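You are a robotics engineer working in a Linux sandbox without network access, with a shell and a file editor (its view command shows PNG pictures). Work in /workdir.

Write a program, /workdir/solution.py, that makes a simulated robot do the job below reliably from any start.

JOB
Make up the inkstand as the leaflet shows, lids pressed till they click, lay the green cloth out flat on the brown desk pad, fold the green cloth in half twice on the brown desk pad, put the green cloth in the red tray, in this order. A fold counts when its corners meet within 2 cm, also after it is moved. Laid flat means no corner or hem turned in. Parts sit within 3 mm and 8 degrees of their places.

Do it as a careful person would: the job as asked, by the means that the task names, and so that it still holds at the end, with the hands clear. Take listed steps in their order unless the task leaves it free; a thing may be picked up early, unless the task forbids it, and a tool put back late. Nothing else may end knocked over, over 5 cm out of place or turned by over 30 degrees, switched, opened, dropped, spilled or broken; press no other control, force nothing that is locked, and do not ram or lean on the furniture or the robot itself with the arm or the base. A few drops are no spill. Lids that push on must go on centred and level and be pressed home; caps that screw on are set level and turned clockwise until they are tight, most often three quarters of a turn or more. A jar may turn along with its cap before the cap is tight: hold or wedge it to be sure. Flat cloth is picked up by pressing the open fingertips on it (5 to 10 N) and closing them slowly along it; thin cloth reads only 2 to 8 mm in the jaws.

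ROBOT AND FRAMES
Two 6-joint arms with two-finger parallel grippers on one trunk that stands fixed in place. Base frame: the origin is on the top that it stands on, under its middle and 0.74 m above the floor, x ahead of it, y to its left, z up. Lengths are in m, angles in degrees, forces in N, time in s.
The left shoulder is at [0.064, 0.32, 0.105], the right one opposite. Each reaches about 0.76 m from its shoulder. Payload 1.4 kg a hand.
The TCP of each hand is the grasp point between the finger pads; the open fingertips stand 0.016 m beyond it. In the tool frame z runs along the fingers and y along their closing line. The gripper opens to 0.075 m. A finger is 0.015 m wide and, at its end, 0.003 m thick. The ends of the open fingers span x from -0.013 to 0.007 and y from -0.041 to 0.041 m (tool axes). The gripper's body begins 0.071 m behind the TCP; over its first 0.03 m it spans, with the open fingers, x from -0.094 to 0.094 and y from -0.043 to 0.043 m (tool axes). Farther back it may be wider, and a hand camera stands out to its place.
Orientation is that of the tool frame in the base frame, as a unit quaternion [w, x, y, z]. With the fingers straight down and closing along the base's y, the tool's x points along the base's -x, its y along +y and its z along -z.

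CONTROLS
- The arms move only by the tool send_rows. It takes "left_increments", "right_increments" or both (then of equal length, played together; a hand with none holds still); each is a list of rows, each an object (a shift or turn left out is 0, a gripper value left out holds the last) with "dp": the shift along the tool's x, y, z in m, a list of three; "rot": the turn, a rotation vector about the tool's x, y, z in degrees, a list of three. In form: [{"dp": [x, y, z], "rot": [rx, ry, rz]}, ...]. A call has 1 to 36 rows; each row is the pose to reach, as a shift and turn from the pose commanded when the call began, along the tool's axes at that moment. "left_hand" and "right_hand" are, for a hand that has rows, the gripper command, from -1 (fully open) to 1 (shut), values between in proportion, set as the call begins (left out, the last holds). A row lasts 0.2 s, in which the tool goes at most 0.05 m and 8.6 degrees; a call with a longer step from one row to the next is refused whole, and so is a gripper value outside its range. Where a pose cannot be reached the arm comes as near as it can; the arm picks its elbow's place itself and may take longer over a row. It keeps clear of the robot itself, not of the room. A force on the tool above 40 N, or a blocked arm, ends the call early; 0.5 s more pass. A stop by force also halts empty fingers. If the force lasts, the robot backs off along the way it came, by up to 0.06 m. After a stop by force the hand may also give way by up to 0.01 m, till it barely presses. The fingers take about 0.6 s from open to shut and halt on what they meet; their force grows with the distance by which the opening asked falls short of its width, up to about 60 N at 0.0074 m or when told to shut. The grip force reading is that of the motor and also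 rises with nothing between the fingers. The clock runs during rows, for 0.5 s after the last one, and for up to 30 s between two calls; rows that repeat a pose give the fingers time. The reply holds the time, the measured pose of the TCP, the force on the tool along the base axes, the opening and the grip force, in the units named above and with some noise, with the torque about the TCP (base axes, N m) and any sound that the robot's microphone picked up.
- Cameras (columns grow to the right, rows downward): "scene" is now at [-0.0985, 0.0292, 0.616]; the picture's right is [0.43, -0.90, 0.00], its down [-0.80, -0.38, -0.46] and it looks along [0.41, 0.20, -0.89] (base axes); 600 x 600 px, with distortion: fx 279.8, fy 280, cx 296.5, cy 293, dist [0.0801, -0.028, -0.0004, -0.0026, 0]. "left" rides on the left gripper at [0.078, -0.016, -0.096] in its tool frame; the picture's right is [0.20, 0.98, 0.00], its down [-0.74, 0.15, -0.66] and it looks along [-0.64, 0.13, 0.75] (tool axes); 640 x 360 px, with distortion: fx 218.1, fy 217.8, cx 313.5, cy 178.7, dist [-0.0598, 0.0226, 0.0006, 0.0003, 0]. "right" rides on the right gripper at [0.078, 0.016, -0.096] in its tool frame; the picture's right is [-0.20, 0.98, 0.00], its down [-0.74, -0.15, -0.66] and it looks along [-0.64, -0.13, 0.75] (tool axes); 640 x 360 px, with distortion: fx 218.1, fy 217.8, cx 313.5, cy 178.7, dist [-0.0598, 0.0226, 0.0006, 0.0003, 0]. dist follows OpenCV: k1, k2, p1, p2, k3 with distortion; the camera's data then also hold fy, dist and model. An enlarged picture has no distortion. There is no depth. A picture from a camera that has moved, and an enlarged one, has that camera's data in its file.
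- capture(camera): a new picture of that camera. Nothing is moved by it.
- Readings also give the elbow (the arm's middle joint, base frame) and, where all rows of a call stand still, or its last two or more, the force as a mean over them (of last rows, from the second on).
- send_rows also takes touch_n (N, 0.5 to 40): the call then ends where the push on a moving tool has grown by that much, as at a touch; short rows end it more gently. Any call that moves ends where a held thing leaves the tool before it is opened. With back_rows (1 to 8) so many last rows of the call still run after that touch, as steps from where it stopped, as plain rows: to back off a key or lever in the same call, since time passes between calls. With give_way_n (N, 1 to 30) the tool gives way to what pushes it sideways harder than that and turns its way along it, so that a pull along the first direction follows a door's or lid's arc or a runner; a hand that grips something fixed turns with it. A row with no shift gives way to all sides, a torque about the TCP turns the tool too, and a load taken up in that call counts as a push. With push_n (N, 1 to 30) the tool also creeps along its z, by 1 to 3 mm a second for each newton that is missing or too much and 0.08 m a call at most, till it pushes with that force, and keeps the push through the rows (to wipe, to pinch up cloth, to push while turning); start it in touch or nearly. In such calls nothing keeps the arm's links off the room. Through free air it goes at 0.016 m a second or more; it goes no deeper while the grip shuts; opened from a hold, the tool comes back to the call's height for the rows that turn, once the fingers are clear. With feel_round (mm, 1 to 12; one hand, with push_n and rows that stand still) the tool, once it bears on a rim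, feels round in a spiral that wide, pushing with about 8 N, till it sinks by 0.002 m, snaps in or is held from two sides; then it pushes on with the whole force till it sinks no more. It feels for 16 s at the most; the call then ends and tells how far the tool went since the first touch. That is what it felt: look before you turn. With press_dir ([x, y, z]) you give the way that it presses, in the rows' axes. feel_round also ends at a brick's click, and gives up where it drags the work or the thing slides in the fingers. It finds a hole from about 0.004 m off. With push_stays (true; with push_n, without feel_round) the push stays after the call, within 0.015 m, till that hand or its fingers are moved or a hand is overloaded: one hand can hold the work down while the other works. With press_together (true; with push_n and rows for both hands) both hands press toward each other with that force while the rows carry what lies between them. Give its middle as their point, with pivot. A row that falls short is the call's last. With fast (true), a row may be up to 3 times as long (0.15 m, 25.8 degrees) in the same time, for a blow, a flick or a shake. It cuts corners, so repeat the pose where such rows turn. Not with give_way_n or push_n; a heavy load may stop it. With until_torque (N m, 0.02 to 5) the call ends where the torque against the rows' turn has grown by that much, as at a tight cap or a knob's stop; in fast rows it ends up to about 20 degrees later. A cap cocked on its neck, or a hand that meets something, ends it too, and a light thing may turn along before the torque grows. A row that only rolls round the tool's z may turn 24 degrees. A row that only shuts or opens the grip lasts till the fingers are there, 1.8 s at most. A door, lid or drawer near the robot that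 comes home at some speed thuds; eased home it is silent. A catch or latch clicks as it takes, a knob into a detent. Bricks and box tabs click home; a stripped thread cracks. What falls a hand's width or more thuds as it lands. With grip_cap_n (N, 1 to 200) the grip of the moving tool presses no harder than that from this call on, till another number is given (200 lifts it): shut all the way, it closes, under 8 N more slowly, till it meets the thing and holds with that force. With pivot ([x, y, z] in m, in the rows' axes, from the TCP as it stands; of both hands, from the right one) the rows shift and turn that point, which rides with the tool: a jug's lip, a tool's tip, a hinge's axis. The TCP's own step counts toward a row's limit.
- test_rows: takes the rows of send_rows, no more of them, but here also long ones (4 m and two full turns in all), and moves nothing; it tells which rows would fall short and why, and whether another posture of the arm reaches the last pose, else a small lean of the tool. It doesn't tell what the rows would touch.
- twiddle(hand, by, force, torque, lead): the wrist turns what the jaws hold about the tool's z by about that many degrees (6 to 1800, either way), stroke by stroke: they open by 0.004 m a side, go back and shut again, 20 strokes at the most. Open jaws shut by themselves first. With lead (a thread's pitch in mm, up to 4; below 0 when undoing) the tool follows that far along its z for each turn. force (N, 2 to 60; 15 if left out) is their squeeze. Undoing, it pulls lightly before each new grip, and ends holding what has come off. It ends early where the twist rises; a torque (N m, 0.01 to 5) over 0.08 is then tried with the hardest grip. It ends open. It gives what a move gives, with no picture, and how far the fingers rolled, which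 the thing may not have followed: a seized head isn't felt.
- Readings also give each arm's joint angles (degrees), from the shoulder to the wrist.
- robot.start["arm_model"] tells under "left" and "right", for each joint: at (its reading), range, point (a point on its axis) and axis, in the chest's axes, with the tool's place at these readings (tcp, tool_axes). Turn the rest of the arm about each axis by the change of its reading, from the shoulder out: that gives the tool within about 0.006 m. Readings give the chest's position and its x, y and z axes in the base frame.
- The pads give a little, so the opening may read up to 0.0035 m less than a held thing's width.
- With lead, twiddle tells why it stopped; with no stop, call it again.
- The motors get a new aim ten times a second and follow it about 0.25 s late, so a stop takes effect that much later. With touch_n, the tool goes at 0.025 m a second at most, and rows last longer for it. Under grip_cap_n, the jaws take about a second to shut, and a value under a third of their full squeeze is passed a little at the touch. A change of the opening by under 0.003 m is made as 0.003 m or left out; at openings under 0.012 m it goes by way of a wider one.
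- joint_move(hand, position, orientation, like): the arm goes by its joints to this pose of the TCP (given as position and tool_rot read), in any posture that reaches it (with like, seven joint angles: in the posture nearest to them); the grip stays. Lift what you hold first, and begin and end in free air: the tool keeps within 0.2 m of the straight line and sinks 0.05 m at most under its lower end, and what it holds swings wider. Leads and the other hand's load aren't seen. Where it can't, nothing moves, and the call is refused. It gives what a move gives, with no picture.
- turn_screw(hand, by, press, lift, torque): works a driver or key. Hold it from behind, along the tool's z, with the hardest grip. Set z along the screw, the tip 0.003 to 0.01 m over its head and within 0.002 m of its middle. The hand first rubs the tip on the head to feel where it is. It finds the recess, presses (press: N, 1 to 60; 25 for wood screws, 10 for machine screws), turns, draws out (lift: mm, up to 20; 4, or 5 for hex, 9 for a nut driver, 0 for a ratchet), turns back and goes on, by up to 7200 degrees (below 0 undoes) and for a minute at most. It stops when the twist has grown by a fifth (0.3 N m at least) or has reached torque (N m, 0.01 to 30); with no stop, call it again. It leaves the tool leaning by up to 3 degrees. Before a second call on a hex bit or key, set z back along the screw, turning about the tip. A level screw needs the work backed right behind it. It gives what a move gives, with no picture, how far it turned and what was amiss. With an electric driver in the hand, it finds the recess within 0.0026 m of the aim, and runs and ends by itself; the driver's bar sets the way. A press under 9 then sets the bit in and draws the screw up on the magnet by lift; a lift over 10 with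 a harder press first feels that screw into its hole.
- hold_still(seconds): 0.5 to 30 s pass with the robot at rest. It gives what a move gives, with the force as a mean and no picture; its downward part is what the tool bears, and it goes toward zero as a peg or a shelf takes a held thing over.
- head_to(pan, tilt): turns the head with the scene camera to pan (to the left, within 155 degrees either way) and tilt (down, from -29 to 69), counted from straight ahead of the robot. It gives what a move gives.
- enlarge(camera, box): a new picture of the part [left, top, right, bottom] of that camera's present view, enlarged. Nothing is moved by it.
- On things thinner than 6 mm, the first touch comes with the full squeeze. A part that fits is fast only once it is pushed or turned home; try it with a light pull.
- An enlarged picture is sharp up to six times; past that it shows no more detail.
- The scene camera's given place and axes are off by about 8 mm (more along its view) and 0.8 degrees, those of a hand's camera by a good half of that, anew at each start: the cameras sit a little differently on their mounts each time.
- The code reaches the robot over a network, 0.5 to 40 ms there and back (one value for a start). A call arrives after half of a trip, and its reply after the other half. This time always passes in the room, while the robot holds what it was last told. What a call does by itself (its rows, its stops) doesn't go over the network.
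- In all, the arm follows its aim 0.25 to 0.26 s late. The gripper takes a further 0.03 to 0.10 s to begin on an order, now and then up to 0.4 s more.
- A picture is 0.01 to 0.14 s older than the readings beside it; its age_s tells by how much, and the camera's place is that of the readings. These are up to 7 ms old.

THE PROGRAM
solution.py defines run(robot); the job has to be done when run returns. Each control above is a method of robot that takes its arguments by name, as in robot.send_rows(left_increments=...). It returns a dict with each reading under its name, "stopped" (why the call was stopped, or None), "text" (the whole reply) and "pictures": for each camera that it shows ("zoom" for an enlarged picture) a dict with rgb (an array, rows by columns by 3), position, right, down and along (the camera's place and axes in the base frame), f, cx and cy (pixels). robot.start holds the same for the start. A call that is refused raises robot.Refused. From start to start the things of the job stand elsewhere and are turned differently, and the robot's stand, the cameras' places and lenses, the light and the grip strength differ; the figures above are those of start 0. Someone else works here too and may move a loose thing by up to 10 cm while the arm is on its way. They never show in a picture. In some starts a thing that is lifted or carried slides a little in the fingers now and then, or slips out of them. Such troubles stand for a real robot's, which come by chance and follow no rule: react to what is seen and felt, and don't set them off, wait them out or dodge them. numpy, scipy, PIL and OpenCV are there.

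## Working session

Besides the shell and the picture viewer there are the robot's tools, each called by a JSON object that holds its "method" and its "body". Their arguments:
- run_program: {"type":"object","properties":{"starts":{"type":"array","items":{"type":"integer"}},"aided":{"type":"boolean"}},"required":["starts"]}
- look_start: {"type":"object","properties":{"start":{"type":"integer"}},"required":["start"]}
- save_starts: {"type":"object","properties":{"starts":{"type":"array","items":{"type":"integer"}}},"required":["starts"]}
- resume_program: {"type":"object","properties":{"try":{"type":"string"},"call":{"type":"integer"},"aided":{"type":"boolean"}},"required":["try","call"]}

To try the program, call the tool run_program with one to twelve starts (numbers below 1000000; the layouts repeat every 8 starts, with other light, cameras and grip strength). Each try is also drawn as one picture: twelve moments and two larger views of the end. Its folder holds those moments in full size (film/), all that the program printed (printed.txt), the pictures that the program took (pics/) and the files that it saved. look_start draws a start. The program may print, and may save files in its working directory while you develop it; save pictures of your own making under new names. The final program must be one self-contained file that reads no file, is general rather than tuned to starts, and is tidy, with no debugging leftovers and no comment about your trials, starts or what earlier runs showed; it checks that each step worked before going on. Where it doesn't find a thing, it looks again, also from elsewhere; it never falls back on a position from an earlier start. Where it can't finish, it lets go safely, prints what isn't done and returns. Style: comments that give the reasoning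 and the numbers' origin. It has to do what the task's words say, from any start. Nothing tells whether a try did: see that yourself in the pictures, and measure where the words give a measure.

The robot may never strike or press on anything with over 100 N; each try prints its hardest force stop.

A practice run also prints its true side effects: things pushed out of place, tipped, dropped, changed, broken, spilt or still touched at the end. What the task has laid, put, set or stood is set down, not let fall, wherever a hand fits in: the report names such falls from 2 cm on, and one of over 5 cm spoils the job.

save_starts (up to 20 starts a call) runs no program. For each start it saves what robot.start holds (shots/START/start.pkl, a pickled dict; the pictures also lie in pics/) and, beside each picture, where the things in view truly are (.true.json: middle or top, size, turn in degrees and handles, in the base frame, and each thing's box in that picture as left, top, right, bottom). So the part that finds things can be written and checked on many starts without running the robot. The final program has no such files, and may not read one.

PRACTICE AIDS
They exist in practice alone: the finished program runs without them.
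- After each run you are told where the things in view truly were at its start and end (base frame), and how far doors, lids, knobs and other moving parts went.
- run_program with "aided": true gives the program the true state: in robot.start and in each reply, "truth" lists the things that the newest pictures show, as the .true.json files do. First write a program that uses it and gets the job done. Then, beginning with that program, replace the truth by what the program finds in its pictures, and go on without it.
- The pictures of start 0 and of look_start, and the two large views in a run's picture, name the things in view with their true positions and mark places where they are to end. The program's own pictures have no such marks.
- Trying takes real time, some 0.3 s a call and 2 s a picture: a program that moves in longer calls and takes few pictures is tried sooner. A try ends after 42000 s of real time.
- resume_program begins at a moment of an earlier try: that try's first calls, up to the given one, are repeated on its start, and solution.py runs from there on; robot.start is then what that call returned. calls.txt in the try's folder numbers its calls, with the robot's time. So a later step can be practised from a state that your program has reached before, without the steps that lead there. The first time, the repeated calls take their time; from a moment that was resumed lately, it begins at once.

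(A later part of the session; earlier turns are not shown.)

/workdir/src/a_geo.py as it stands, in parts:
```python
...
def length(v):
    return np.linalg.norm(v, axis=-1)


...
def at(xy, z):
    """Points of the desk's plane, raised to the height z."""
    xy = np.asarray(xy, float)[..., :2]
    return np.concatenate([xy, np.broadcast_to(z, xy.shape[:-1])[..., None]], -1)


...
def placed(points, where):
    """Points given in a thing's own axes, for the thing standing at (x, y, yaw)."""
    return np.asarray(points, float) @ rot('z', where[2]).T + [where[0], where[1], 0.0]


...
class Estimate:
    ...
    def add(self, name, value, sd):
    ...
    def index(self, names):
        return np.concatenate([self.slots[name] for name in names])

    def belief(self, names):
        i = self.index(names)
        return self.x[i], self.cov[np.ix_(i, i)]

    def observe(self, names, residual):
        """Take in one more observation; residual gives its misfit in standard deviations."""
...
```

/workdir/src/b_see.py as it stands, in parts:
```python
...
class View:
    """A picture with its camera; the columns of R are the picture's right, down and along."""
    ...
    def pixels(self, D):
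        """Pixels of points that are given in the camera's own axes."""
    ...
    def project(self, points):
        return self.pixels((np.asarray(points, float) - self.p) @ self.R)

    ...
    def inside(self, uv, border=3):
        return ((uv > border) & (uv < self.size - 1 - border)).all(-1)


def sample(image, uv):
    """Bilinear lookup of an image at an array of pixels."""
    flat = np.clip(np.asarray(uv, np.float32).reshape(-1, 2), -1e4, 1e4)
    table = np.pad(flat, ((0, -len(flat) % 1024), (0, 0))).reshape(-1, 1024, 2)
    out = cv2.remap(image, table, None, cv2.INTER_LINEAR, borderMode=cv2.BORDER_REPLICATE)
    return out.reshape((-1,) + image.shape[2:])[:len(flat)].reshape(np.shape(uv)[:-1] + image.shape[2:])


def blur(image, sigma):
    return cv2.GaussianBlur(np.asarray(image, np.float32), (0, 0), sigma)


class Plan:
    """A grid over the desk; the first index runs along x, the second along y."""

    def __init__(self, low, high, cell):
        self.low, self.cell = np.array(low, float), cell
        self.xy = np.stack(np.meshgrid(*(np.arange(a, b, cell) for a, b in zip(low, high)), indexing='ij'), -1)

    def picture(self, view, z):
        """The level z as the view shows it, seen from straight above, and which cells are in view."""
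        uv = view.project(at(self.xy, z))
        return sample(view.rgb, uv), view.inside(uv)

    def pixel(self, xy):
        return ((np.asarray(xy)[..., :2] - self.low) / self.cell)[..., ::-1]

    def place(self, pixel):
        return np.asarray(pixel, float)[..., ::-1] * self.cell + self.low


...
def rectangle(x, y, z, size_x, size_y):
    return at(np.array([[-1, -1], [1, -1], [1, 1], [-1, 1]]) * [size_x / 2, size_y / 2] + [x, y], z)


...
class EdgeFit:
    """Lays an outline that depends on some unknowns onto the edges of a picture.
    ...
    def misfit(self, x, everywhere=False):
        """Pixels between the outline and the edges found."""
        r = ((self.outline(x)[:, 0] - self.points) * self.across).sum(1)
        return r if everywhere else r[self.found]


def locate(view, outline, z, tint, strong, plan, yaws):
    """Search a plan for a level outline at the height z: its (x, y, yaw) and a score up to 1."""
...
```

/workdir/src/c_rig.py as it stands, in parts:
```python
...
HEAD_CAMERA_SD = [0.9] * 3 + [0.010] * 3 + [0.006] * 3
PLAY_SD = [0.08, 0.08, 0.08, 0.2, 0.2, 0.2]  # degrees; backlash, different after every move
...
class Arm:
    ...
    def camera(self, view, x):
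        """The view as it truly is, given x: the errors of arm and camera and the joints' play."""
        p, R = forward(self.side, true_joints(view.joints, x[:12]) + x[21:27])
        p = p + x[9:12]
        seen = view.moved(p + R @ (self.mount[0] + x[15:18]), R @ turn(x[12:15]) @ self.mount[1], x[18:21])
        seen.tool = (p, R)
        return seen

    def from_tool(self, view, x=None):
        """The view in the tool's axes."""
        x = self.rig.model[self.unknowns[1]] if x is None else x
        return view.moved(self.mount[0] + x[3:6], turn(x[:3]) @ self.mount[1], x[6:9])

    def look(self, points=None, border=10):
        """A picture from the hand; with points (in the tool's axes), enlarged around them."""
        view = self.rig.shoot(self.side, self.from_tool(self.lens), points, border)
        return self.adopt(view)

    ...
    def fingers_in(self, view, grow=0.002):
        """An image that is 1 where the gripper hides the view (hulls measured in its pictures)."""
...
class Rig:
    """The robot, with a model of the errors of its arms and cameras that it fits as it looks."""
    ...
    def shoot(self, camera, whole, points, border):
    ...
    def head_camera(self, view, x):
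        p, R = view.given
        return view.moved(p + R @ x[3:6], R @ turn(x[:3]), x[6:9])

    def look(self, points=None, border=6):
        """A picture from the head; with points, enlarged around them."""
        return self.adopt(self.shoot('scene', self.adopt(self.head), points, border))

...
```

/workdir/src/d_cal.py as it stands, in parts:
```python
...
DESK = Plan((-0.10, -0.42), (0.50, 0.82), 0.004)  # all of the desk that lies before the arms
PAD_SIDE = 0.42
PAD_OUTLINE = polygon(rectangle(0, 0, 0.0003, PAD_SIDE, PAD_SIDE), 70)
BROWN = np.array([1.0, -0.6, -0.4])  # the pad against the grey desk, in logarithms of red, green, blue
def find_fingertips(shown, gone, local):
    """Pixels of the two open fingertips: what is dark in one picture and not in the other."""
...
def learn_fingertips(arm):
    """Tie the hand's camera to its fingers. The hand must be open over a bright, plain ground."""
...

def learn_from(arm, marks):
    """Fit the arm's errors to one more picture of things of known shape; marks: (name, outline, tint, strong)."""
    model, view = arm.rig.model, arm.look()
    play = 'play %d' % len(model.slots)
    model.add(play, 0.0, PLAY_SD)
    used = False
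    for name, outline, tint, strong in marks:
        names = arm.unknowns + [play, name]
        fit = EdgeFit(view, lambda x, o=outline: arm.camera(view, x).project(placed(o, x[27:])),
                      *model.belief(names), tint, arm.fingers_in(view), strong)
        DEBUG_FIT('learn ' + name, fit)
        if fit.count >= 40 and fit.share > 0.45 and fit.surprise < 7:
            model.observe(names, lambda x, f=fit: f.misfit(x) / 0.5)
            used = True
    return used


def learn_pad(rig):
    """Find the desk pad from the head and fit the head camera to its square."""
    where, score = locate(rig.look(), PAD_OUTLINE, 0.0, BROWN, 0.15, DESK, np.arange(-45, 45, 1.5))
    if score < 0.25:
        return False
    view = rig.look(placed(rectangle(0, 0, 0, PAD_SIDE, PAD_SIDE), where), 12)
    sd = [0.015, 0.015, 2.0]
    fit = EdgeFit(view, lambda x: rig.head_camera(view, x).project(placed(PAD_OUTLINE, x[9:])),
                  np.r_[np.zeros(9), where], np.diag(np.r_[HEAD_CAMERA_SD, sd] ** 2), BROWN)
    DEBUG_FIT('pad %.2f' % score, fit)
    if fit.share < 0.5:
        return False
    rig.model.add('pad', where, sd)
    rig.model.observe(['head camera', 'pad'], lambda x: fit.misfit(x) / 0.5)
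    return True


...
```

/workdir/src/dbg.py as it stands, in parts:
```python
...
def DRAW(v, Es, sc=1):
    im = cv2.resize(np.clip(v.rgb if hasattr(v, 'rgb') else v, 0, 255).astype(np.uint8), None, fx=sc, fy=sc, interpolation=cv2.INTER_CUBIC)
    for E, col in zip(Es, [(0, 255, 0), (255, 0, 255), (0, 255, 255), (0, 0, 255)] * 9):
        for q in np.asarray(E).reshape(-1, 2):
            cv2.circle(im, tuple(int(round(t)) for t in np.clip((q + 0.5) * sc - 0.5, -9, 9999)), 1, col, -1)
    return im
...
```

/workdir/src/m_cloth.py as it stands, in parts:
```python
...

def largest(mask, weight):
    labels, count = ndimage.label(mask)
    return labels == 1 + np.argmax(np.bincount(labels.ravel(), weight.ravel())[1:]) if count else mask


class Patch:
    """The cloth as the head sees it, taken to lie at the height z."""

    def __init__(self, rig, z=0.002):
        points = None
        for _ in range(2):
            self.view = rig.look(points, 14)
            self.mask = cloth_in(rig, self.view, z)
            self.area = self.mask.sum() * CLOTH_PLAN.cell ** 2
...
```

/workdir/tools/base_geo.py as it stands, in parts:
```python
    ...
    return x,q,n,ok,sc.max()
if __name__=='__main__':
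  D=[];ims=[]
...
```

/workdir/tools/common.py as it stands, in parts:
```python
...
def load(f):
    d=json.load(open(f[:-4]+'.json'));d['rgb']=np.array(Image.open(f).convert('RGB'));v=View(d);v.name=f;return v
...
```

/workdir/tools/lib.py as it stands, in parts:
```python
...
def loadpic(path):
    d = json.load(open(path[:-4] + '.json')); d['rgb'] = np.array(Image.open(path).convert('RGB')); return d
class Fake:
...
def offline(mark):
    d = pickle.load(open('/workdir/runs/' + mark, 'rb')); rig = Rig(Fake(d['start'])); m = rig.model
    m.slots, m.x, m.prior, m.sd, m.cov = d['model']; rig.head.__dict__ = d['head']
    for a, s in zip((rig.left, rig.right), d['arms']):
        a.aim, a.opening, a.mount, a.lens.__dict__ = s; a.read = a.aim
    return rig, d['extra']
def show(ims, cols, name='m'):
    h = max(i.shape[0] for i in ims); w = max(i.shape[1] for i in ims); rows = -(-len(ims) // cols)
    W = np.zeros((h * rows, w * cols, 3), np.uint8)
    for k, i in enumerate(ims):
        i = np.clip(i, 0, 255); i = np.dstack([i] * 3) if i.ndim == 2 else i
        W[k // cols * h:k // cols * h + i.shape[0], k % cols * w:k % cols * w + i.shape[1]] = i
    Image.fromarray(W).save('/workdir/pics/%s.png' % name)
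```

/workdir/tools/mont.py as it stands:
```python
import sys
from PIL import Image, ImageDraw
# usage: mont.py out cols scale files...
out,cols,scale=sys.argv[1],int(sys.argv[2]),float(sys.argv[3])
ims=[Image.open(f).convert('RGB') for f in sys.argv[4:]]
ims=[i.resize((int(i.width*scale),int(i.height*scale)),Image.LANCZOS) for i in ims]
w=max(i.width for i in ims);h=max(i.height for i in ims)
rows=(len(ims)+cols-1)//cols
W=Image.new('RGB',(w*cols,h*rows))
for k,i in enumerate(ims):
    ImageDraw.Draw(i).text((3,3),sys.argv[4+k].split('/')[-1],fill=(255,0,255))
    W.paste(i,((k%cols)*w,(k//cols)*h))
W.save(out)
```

View /workdir/start0/pics/000_scene.png

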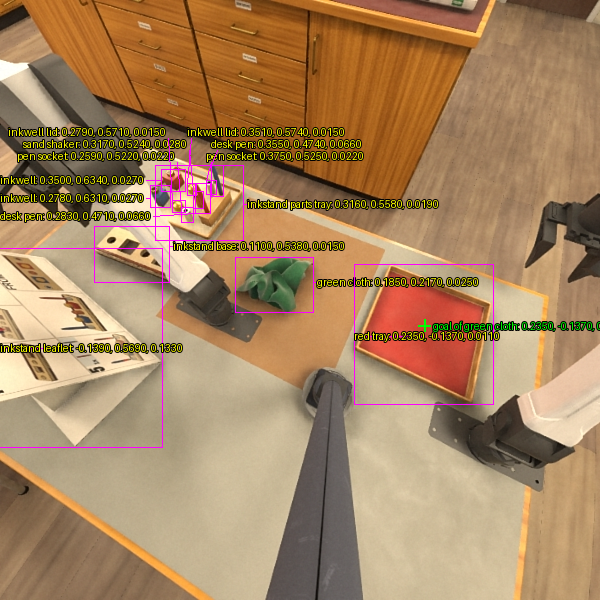

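```bash
cd /workdir && ls runs/042_start4/pics | head -50 | tr '\n' ' '; echo; for s in 2 4 5 7; do echo == $s; grep "fit" runs/042_start$s/log.txt | cut -c1-90; done; python3 tools/mont.py pics/m.png 4 0.6 runs/042_start{2,4,5,7}/d001*.jpg runs/042_start{2,4,5,7}/d002*.jpg runs/042_start{2,4,5,7}/d003*.jpg
```

```text
000_left.json 000_left.png 000_right.json 000_right.png 000_scene.json 000_scene.png 002_scene.json 002_scene.png 003_scene.json 003_scene.png 004_zoom.json 004_zoom.png 009_zoom.json 009_zoom.png 011_zoom.json 011_zoom.png 015_right.json 015_right.png 017_right.json 017_right.png 019_right.json 019_right.png 022_right.json 022_right.png 024_right.json 024_right.png 027_right.json 027_right.png 029_right.json 029_right.png 037_zoom.json 037_zoom.png 039_zoom.json 039_zoom.png 043_left.json 043_left.png 045_left.json 045_left.png 048_left.json 048_left.png 050_left.json 050_left.png 053_left.json 053_left.png 058_scene.json 058_scene.png 059_zoom.json 059_zoom.png 
== 2
[4 1s] fit 1 pad 0.72 n 236 share 0.84 surprise 0.7 rms 0.04
[13 12s] fit 2 learn pad n 98 share 0.67 surprise 6.6 rms 0.23
[15 15s] fit 3 learn pad n 117 share 0.65 surprise 7.3 rms 0.27
[17 17s] fit 4 learn pad n 85 share 0.39 surprise 6.0 rms 0.36
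[19 22s] fit 5 learn pad n 77 share 0.66 surprise 5.5 rms 0.20
[21 24s] fit 6 learn pad n 65 share 0.67 surprise 6.6 rms 0.29
[23 26s] fit 7 learn pad n 51 share 0.61 surprise 3.5 rms 0.25
[25 30s] fit 8 learn pad n 77 share 0.56 surprise 4.3 rms 0.12
[36 49s] fit 9 learn pad n 115 share 0.88 surprise 1.3 rms 0.13
[38 52s] fit 10 learn pad n 90 share 0.92 surprise 1.5 rms 0.10
[40 54s] fit 11 learn pad n 119 share 1.00 surprise 1.4 rms 0.06
[42 57s] fit 12 learn pad n 101 share 1.00 surprise 1.5 rms 0.09
[44 62s] fit 13 learn pad n 92 share 0.79 surprise 4.2 rms 0.17
== 4
[4 1s] fit 1 pad 0.69 n 210 share 0.75 surprise 4.7 rms 0.18
[13 12s] fit 2 learn pad n 71 share 0.44 surprise 5.1 rms 0.20
[15 14s] fit 3 learn pad n 93 share 0.60 surprise 4.5 rms 0.18
[17 17s] fit 4 learn pad n 104 share 0.48 surprise 6.1 rms 0.14
[19 21s] fit 5 learn pad n 47 share 0.43 surprise 2.4 rms 0.10
[21 24s] fit 6 learn pad n 60 share 0.49 surprise 1.7 rms 0.04
[23 26s] fit 7 learn pad n 58 share 0.60 surprise 2.2 rms 0.15
[25 30s] fit 8 learn pad n 110 share 0.64 surprise 3.6 rms 0.11
[36 49s] fit 9 learn pad n 90 share 0.73 surprise 2.2 rms 0.16
[38 51s] fit 10 learn pad n 97 share 0.95 surprise 2.4 rms 0.15
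[40 54s] fit 11 learn pad n 84 share 0.74 surprise 4.0 rms 0.27
[42 56s] fit 12 learn pad n 66 share 0.69 surprise 4.2 rms 0.36
[44 62s] fit 13 learn pad n 88 share 0.75 surprise 7.4 rms 0.29
== 5
[4 1s] fit 1 pad 0.60 n 229 share 0.82 surprise 5.2 rms 0.15
[13 12s] fit 2 learn pad n 126 share 0.74 surprise 2.2 rms 0.21
[15 14s] fit 3 learn pad n 168 share 0.86 surprise 6.3 rms 0.21
[17 17s] fit 4 learn pad n 165 share 0.81 surprise 6.5 rms 0.23
[19 22s] fit 5 learn pad n 106 share 0.90 surprise 4.9 rms 0.42
[21 24s] fit 6 learn pad n 97 share 0.76 surprise 2.8 rms 0.34
[23 27s] fit 7 learn pad n 83 share 0.86 surprise 4.2 rms 0.27
[25 31s] fit 8 learn pad n 132 share 0.78 surprise 3.8 rms 0.21
[36 50s] fit 9 learn pad n 108 share 0.88 surprise 1.0 rms 0.11
[38 52s] fit 10 learn pad n 99 share 1.00 surprise 1.5 rms 0.04
[40 55s] fit 11 learn pad n 100 share 0.86 surprise 3.3 rms 0.16
[42 58s] fit 12 learn pad n 70 share 0.71 surprise 2.2 rms 0.35
[44 63s] fit 13 learn pad n 101 share 0.86 surprise 6.4 rms 0.17
== 7
[4 1s] fit 1 pad 0.79 n 226 share 0.81 surprise 5.2 rms 0.15
[13 12s] fit 2 learn pad n 143 share 0.82 surprise 4.2 rms 0.16
[15 14s] fit 3 learn pad n 159 share 0.84 surprise 3.6 rms 0.20
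[17 17s] fit 4 learn pad n 169 share 0.76 surprise 5.8 rms 0.15
[19 21s] fit 5 learn pad n 105 share 0.88 surprise 5.1 rms 0.33
[21 24s] fit 6 learn pad n 90 share 0.74 surprise 4.1 rms 0.31
[23 26s] fit 7 learn pad n 64 share 0.67 surprise 5.8 rms 0.27
[25 30s] fit 8 learn pad n 136 share 0.82 surprise 6.3 rms 0.19
[36 49s] fit 9 learn pad n 104 share 0.87 surprise 0.7 rms 0.08
[38 52s] fit 10 learn pad n 99 share 1.00 surprise 1.0 rms 0.06
[40 54s] fit 11 learn pad n 99 share 0.86 surprise 2.9 rms 0.15
[42 57s] fit 12 learn pad n 70 share 0.74 surprise 3.0 rms 0.34
[44 62s] fit 13 learn pad n 101 share 0.86 surprise 5.8 rms 0.13
```

View /workdir/pics/m.png

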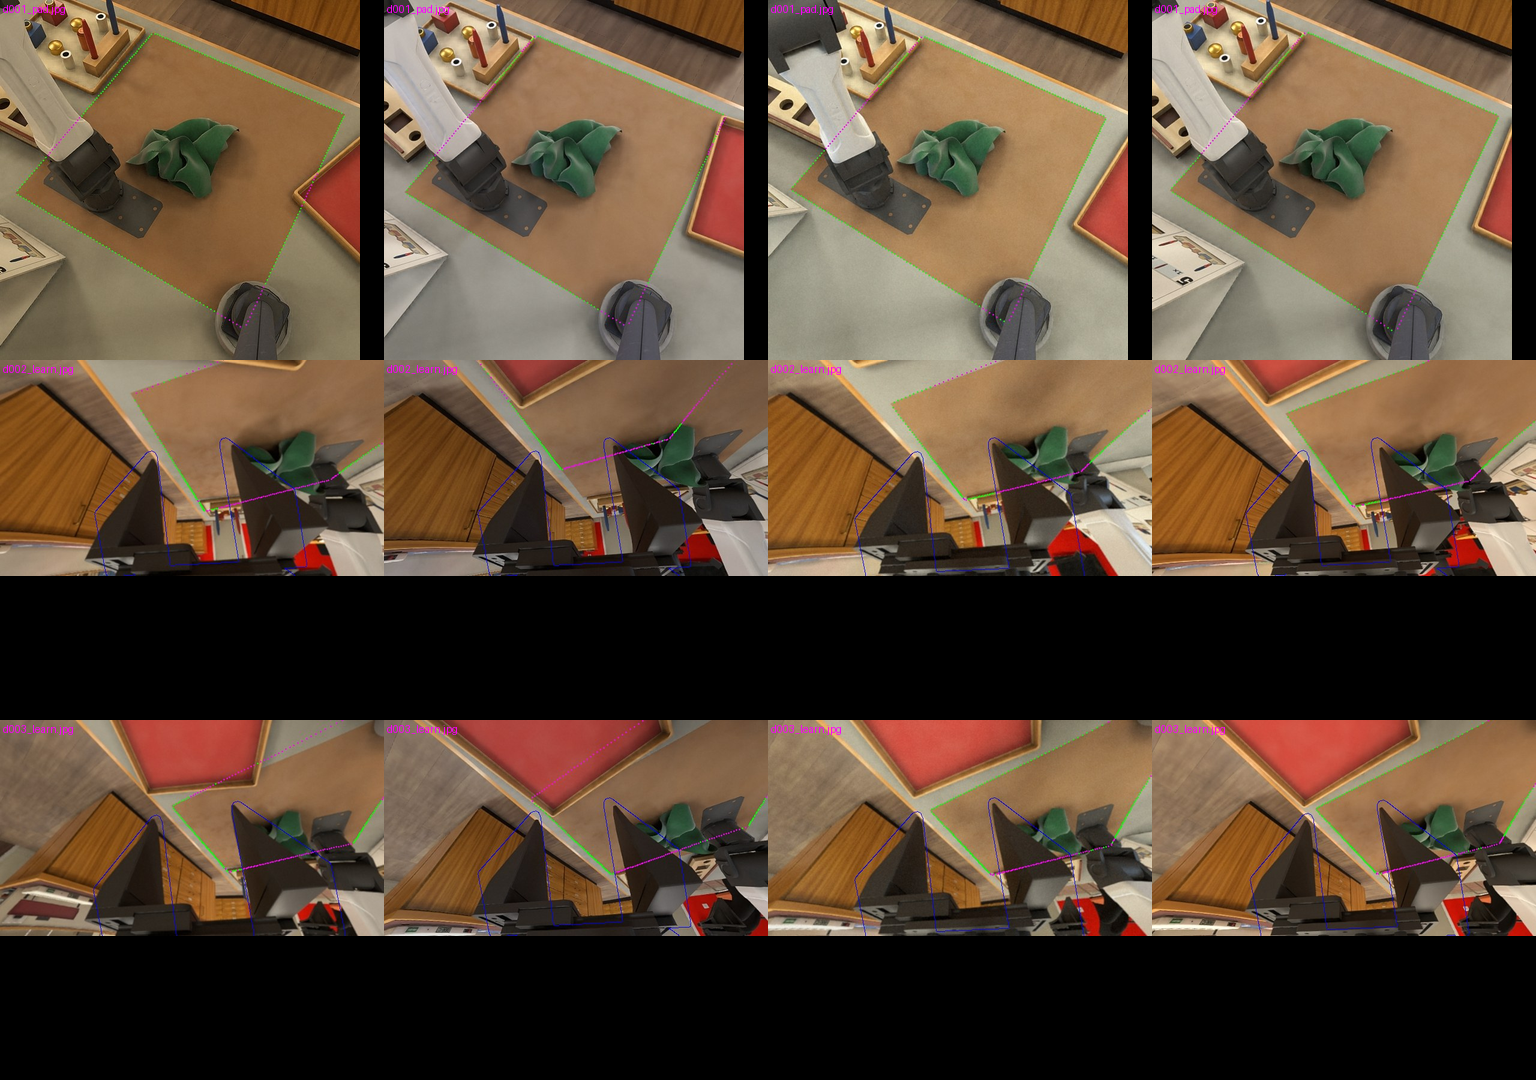

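```bash
cd /workdir && cat > /tmp/t1.py <<'E'
exec(open('/workdir/tools/lib.py').read())
ims=[]
for s in (2,4,5):
    rig,_=offline('042_start%d/mark_cal.pkl'%s)
    fs=sorted(glob.glob('/workdir/runs/042_start%d/pics/*.png'%s))
    pad=np.array([0.2,0.215,0])
    for f in [f for f in fs if '004_zoom' in f]+[f for f in fs if 'right' in f][1:4]:
        v=View(loadpic(f))
        uv=v.project(at(Plan((0,0.02),(0.4,0.42),0.01).xy,0)).reshape(-1,2); uv=uv[v.inside(uv)]
        l=np.log(blur(v.rgb,1.2)+3); ch=l[...,[0,2]]-l[...,1:2]
        c=sample(np.ascontiguousarray(ch),uv); c=c[sample(l,uv)[:,0]>4]
        d=cdist(c,c); m=c[d[(d<0.04).sum(1).argmax()]<0.04].mean(0)
        e=length(ch-m); print(s,f[-14:],m)
        im=np.dstack([e<0.05,e<0.08,e<0.12])*255
        ims+= [cv2.resize(im.astype(np.uint8),None,fx=.6,fy=.6,interpolation=cv2.INTER_AREA)]
show(ims,4)
E
python3 /tmp/t1.py
```

```text
2 s/004_zoom.png [ 0.3448 -0.505 ]
2 /015_right.png [ 0.2933 -0.3516]
2 /017_right.png [ 0.2965 -0.3598]
2 /019_right.png [ 0.2964 -0.3673]
4 s/004_zoom.png [ 0.2714 -0.3086]
4 /015_right.png [ 0.2628 -0.2939]
4 /017_right.png [ 0.2633 -0.2995]
4 /019_right.png [ 0.2594 -0.3001]
5 s/004_zoom.png [ 0.253  -0.3814]
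5 /015_right.png [ 0.2598 -0.3726]
5 /017_right.png [ 0.2644 -0.3857]
5 /019_right.png [ 0.2642 -0.3868]
```

View /workdir/pics/m.png

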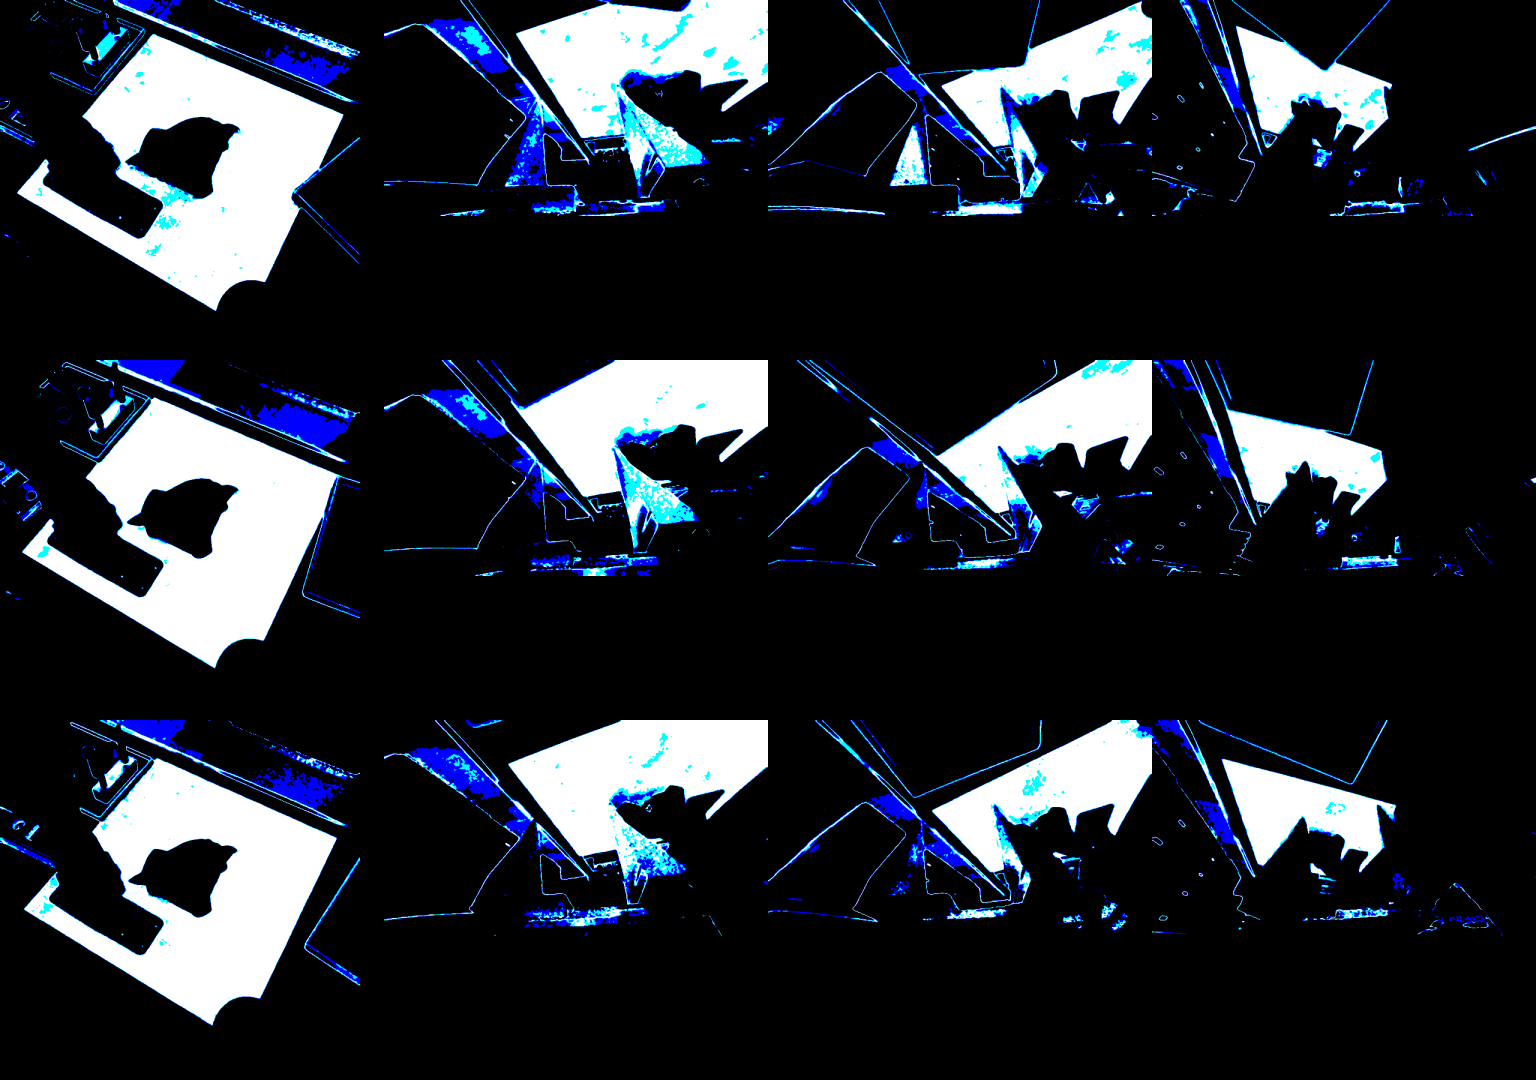

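```bash
cd /workdir && python3 - <<'E'
import re
s=open('src/b_see.py').read()
s=s.replace('''class Plan:''','''def hues(view, sigma=1.2):
    """Logarithms of red and blue over green, which shade and exposure leave nearly alone."""
    logs = np.log(blur(view.rgb, sigma) + 3)
    return np.ascontiguousarray(logs[..., [0, 2]] - logs[..., 1:2])


def commonest(values, width):
    """The middle of the densest cluster among some points."""
    values = values[::1 + len(values) // 800]
    near = cdist(values, values) < width
    return values[near[near.sum(1).argmax()]].mean(0)


def grown(mask, pixels):
    return cv2.distanceTransform((~mask).astype(np.uint8), cv2.DIST_L2, 5) <= pixels


def opened(mask, pixels):
    """A mask without its parts that are thinner than twice this many pixels."""
    return grown(~grown(~mask, pixels), pixels)


def largest(mask, weight):
    labels, count = ndimage.label(mask)
    return labels == 1 + np.argmax(np.bincount(labels.ravel(), weight.ravel())[1:]) if count else mask


def silhouette(view, points):
    """The pixels that the convex hull of these points covers."""
    mask, uv = np.zeros(view.rgb.shape[:2], np.uint8), view.project(points).reshape(-1, 2)
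    cv2.fillConvexPoly(mask, cv2.convexHull(np.round(np.clip(uv, -9999, 9999)).astype(np.int32)), 1)
    return mask > 0


class Plan:''')
open('src/b_see.py','w').write(s)
s=open('src/m_cloth.py').read()
s=s[:s.index('def largest')]+s[s.index('class Patch'):]
open('src/m_cloth.py','w').write(s)
s=open('src/d_cal.py').read()
s=s[:s.index('def learn_from')]+'''def pad_alone(view, where, hidden):
    """A copy of a view with only the pad left on bare desk, and the mask of what hides its edge.

    The wooden rims of desk and trays have the pad's tint, only stronger, and would catch the outline.
    """
    hue = hues(view)
    inner = view.project(placed(at(Plan((-0.2, -0.2), (0.2, 0.2), 0.005).xy, 0.0), where))
    inner = inner[view.inside(inner) & (sample(hidden, inner) == 0)]
    if len(inner) < 100:
        return view, np.ones_like(hidden)
    pad = opened((length(hue - commonest(sample(hue, inner), 0.04)) < 0.08) & (hidden == 0), 2.5)
    labels = ndimage.label(pad)[0]
    pad &= np.isin(labels, labels[opened(pad, 6)])
    ring = grown(pad, 8) & ~grown(pad, 3) & (view.rgb[..., 1] > np.median(view.rgb[pad, 1]))
    desk = length(hue - commonest(hue[ring], 0.04)) < 0.12
    on_edge = opened(~pad & ~desk, 2.5) & grown(pad, 3)
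    alone = copy.copy(view)
    alone.rgb = np.where(grown(pad, 5)[..., None], view.rgb, np.median(view.rgb[ring & desk], 0))
    return alone, np.maximum(hidden, grown(on_edge, 4))


def learn_from(arm, marks):
    """Fit the arm's errors to one more picture of things of known shape; marks: (name, outline, tint, strong)."""
    model, view = arm.rig.model, arm.look()
    play = 'play %d' % len(model.slots)
    model.add(play, 0.0, PLAY_SD)
    used = False
    for name, outline, tint, strong in marks:
        names = arm.unknowns + [play, name]
        shown, hidden = view, arm.fingers_in(view)
        if name == 'pad':
            shown, hidden = pad_alone(view, model['pad'], hidden)
        fit = EdgeFit(shown, lambda x, o=outline: arm.camera(view, x).project(placed(o, x[27:])),
                      *model.belief(names), tint, hidden, strong)
        DEBUG_FIT('learn ' + name, fit)
        if fit.count >= 40 and fit.share > 0.45 and fit.surprise < 7:
            model.observe(names, lambda x, f=fit: f.misfit(x) / 0.5)
            used = True
    return used


def learn_pad(rig):
    """Find the desk pad from the head and fit the head camera to its square."""
    where, score = locate(rig.look(), PAD_OUTLINE, 0.0, BROWN, 0.15, DESK, np.arange(-45, 45, 1.5))
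    if score < 0.25:
        return False
    view = rig.look(placed(rectangle(0, 0, 0, PAD_SIDE, PAD_SIDE), where), 12)
    sd = [0.015, 0.015, 2.0]
    shown, hidden = pad_alone(view, where, np.zeros(view.rgb.shape[:2], np.float32))
    fit = EdgeFit(shown, lambda x: rig.head_camera(view, x).project(placed(PAD_OUTLINE, x[9:])),
                  np.r_[np.zeros(9), where], np.diag(np.r_[HEAD_CAMERA_SD, sd] ** 2), BROWN, hidden)
    DEBUG_FIT('pad %.2f' % score, fit)
    if fit.share < 0.5:
        return False
    rig.model.add('pad', fit.x[9:], sd)
    rig.model.observe(['head camera', 'pad'], lambda x: fit.misfit(x) / 0.5)
    return True


PAD_MARK = ('pad', PAD_OUTLINE, BROWN, 0.15)
'''
open('src/d_cal.py','w').write(s)
E
cat > tools/replay.py <<'E'
exec(open('/workdir/tools/lib.py').read())
os.system('rm -f /tmp/w/d*.jpg')
def LOG(*a): print(*a)
def replay(run):
    d = pickle.load(open('/workdir/runs/%s/mark_cal.pkl'%run, 'rb')); rig = Rig(Fake(d['start']))
    fs=[f for f in sorted(glob.glob('/workdir/runs/%s/pics/*.png'%run)) if '000_' not in f]
    rig.shoot=lambda *a: View(loadpic(fs.pop(0)))
    rig.head=rig.shoot()
    learn_pad(rig)
    for arm in (rig.right,rig.left):
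        arm.grip=lambda *a,**k:None
        print('tips',learn_fingertips(arm))
        while arm.side in fs[0]: learn_from(arm,[PAD_MARK])
        print(rig.model[arm.side+' arm'].round(3))
    print('pad',rig.model['pad'], rig.model['head camera']/HEAD_CAMERA_SD)
    return rig
if __name__=='__main__':
    def DEBUG_FIT(name,fit,old=DEBUG_FIT):
        global LOG
        LOG=lambda *a:None
        old(name,fit); print('%d/%.2f/%.1f/%.2f'%(fit.count,fit.share,fit.surprise,fit.misfit(fit.x).std()),end=' ')
    for r in sys.argv[1:]:
        print('==',r); replay(r)
E
time python3 tools/replay.py 042_start{0,1,2,3,4,5,6,7}; python3 tools/mont.py pics/m.png 4 0.6 /tmp/w/d0{53,54,55,56,57,58,59,60,61,62,63,64}*.jpg
```

```text
== 042_start0
245/0.88/0.9/0.05 tips False
160/0.89/0.8/0.06 171/0.85/1.8/0.05 141/0.70/1.4/0.05 120/1.00/1.3/0.06 110/0.94/0.7/0.04 88/1.00/1.6/0.05 104/0.75/1.8/0.05 [-0.586  0.053  0.547  1.743  0.439 -1.477 -0.095  0.008  0.524  0.001  0.003 -0.001]
tips True
98/0.86/1.5/0.07 96/1.00/0.9/0.05 119/1.00/1.4/0.07 85/0.99/0.9/0.06 103/0.87/2.0/0.10 [ 0.582 -0.481  0.048 -2.404  0.291  2.65   0.006  0.264  0.184 -0.008  0.001 -0.001]
pad [ 0.2013  0.2132 -0.3704] [-0.0136  0.4398 -0.5794  0.2291  0.02    0.1994  0.0649  0.0956 -0.036 ]
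== 042_start1
246/0.88/1.4/0.05 tips False
146/0.87/1.6/0.09 167/0.86/1.3/0.09 155/0.74/1.1/0.06 105/1.00/1.2/0.06 113/0.97/0.8/0.07 93/1.00/0.8/0.06 122/0.76/1.8/0.06 [-0.742  0.175  0.329  2.736 -2.059 -2.444  0.079 -0.081  0.484  0.007 -0.001 -0.001]
tips True
78/0.79/2.7/0.24 82/1.00/6.3/0.06 64/0.60/2.0/0.08 35/0.38/4.1/0.20 70/0.66/8.2/0.15 [-0.478  0.812  1.66  -0.449 -0.496 -0.249 -0.229  0.012 -0.372  0.017 -0.015 -0.015]
pad [0.19   0.2187 0.4027] [-0.8273 -0.6571  0.0122 -0.8529  0.4232 -0.1349  0.0701  0.2346 -0.0985]
== 042_start2
230/0.84/0.7/0.05 tips False
111/0.80/2.1/0.06 142/0.79/1.4/0.08 140/0.70/1.6/0.06 113/0.93/1.0/0.08 84/0.98/0.6/0.09 95/1.00/0.9/0.12 116/0.72/1.6/0.08 [ 0.882 -0.225  0.243 -1.447  3.309 -0.671  0.258 -0.543  0.346 -0.003  0.01  -0.004]
tips True
107/0.86/0.8/0.13 84/0.91/1.6/0.09 113/1.00/1.2/0.07 96/1.00/1.5/0.09 86/0.81/4.3/0.13 [-0.362 -0.625  0.527  0.046 -0.782 -2.041 -0.213  0.719  0.282  0.004  0.002 -0.002]
pad [0.2019 0.2182 0.2265] [-0.3045  0.4398  0.2063  0.3833  0.2841  0.069   0.0204  0.2255 -0.1316]
== 042_start3
246/0.88/1.4/0.07 tips True
148/0.86/0.6/0.08 157/0.84/1.9/0.08 122/0.72/1.8/0.06 111/1.00/1.7/0.07 115/0.91/1.0/0.09 102/1.00/2.1/0.09 98/0.72/3.1/0.12 [-0.93   0.121  0.049 -0.157 -0.809 -0.792 -0.019  0.271  0.636  0.     0.002 -0.002]
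tips True
99/0.87/2.1/0.07 99/0.99/4.4/0.07 121/1.00/6.8/0.09 104/1.00/1.1/0.09 99/0.85/2.7/0.11 [ 0.753 -0.413 -0.168 -4.24   1.355  0.589 -0.104  0.438  0.309 -0.008  0.    -0.001]
pad [ 0.2101  0.2152 -0.3069] [ 0.8497  0.157  -0.7514  0.2343 -0.1897 -0.2785 -0.2175  0.1341  0.1649]
== 042_start4
190/0.83/0.9/0.06 tips False
91/0.67/1.2/0.05 105/0.66/0.8/0.07 121/0.70/0.5/0.06 67/0.97/1.1/0.07 88/0.93/0.6/0.04 73/1.00/0.7/0.04 109/0.69/1.2/0.06 [-0.131  0.396  0.2   -1.501  0.418  1.828  0.304 -0.236 -0.057 -0.002  0.003 -0.004]
tips True
88/0.85/1.2/0.14 87/1.00/1.6/0.10 61/0.98/1.3/0.11 61/1.00/2.2/0.13 81/0.84/3.9/0.19 [ 0.611 -0.757  0.691  0.685  3.203 -0.275 -0.158  0.229  0.251  0.006 -0.001 -0.001]
pad [0.2007 0.2182 0.3103] [ 0.2712 -0.7949  0.0311  0.1445  0.0575 -0.3078 -0.2846  0.1778 -0.1528]
== 042_start5
208/0.86/2.2/0.06 tips True
127/0.82/0.7/0.07 164/0.86/1.9/0.09 141/0.70/2.0/0.09 92/1.00/1.0/0.11 74/0.95/0.9/0.06 61/1.00/1.5/0.10 117/0.71/0.8/0.07 [-0.52  -0.108  0.514 -0.324 -2.083  0.368  0.032  0.226  0.477 -0.002  0.003 -0.   ]
tips True
107/0.88/1.1/0.10 98/1.00/1.4/0.04 82/1.01/1.1/0.05 49/0.98/1.6/0.04 100/0.86/3.4/0.11 [-0.576 -0.783  0.486 -0.548 -1.633  0.579 -0.102  0.471  0.296 -0.002  0.005 -0.001]
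pad [0.1986 0.2183 0.0758] [ 0.7136  0.6964 -0.546   0.313  -0.565  -1.2899 -0.539  -0.0349  0.3278]
== 042_start6
238/0.87/1.5/0.05 tips False
113/0.82/1.9/0.05 152/0.82/1.2/0.07 138/0.69/1.3/0.05 109/1.00/1.3/0.07 98/0.96/0.4/0.06 87/1.00/1.4/0.06 115/0.74/1.3/0.04 [ 0.631 -0.467  0.209 -2.389  2.467 -2.561  0.355  0.08   0.336 -0.014  0.003 -0.003]
tips True
108/0.84/1.1/0.09 88/0.97/1.3/0.07 113/1.00/1.9/0.09 97/1.00/1.7/0.10 97/0.87/3.3/0.15 [ 0.157 -0.441  0.724  2.64   1.697  0.976 -0.045  0.656  0.748  0.008 -0.004 -0.002]
pad [0.1956 0.2148 0.1122] [-0.0814 -0.5057 -0.0197  0.3123  0.2546  1.1389  0.3407  0.2596 -0.2696]
== 042_start7
211/0.86/0.8/0.04 tips False
133/0.84/1.2/0.06 157/0.84/1.3/0.07 145/0.71/0.8/0.05 82/1.00/1.2/0.05 87/0.95/0.5/0.06 73/1.00/0.8/0.05 120/0.76/1.7/0.06 [-0.596 -0.165  0.22   2.029 -0.034  1.141  0.209 -0.129  0.468 -0.    -0.    -0.004]
tips False
103/0.87/0.6/0.10 96/1.00/0.9/0.06 80/1.00/1.0/0.07 61/1.00/0.5/0.07 102/0.88/1.9/0.14 [ 0.093 -0.431  0.131 -0.045 -0.78  -1.432 -0.079  0.221  0.04  -0.001 -0.001 -0.   ]
pad [ 0.197   0.2129 -0.3875] [ 0.4606 -0.5412 -0.0517  0.0402  0.1275  0.3098  0.021   0.1505 -0.0124]
real	0m31.697s
user	0m51.119s
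sys	0m0.687s
```

View /workdir/pics/m.png

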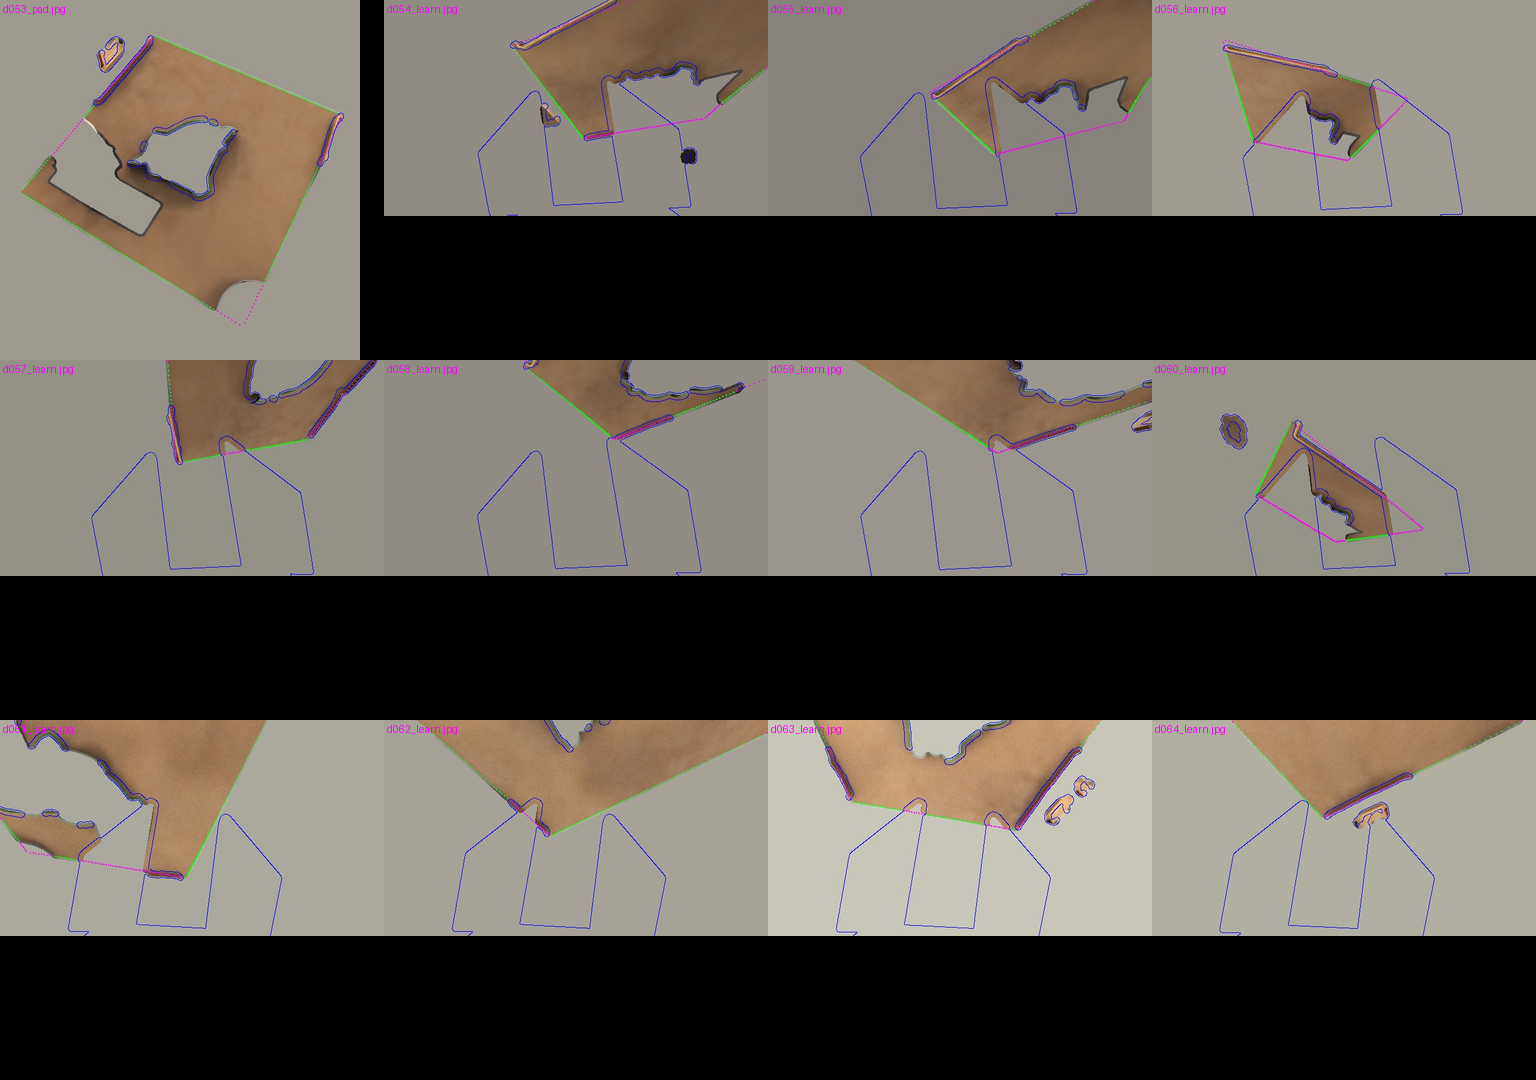

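```bash
cd /workdir && cat > /tmp/t1.py <<'E'
exec(open('/workdir/tools/lib.py').read())
ims=[]
for s in (0,1,3,7):
    rig,_=offline('042_start%d/mark_cal.pkl'%s)
    fs=sorted(glob.glob('/workdir/runs/042_start%d/pics/*zoom.png'%s))[1:5]
    for arm,(a,b) in zip((rig.right,rig.left),(fs[:2],fs[2:])):
        a,b=View(loadpic(a)),View(loadpic(b))
        px=find_fingertips(a,b,arm.from_tool(a,np.zeros(9)))
        ims+=[cv2.resize(DRAW(a,[px if px is not None else []]),None,fx=.6,fy=.6,interpolation=cv2.INTER_AREA),cv2.resize(b.rgb,None,fx=.6,fy=.6,interpolation=cv2.INTER_AREA)]
show(ims,4)
E
python3 /tmp/t1.py
```

```text
(no output)
```

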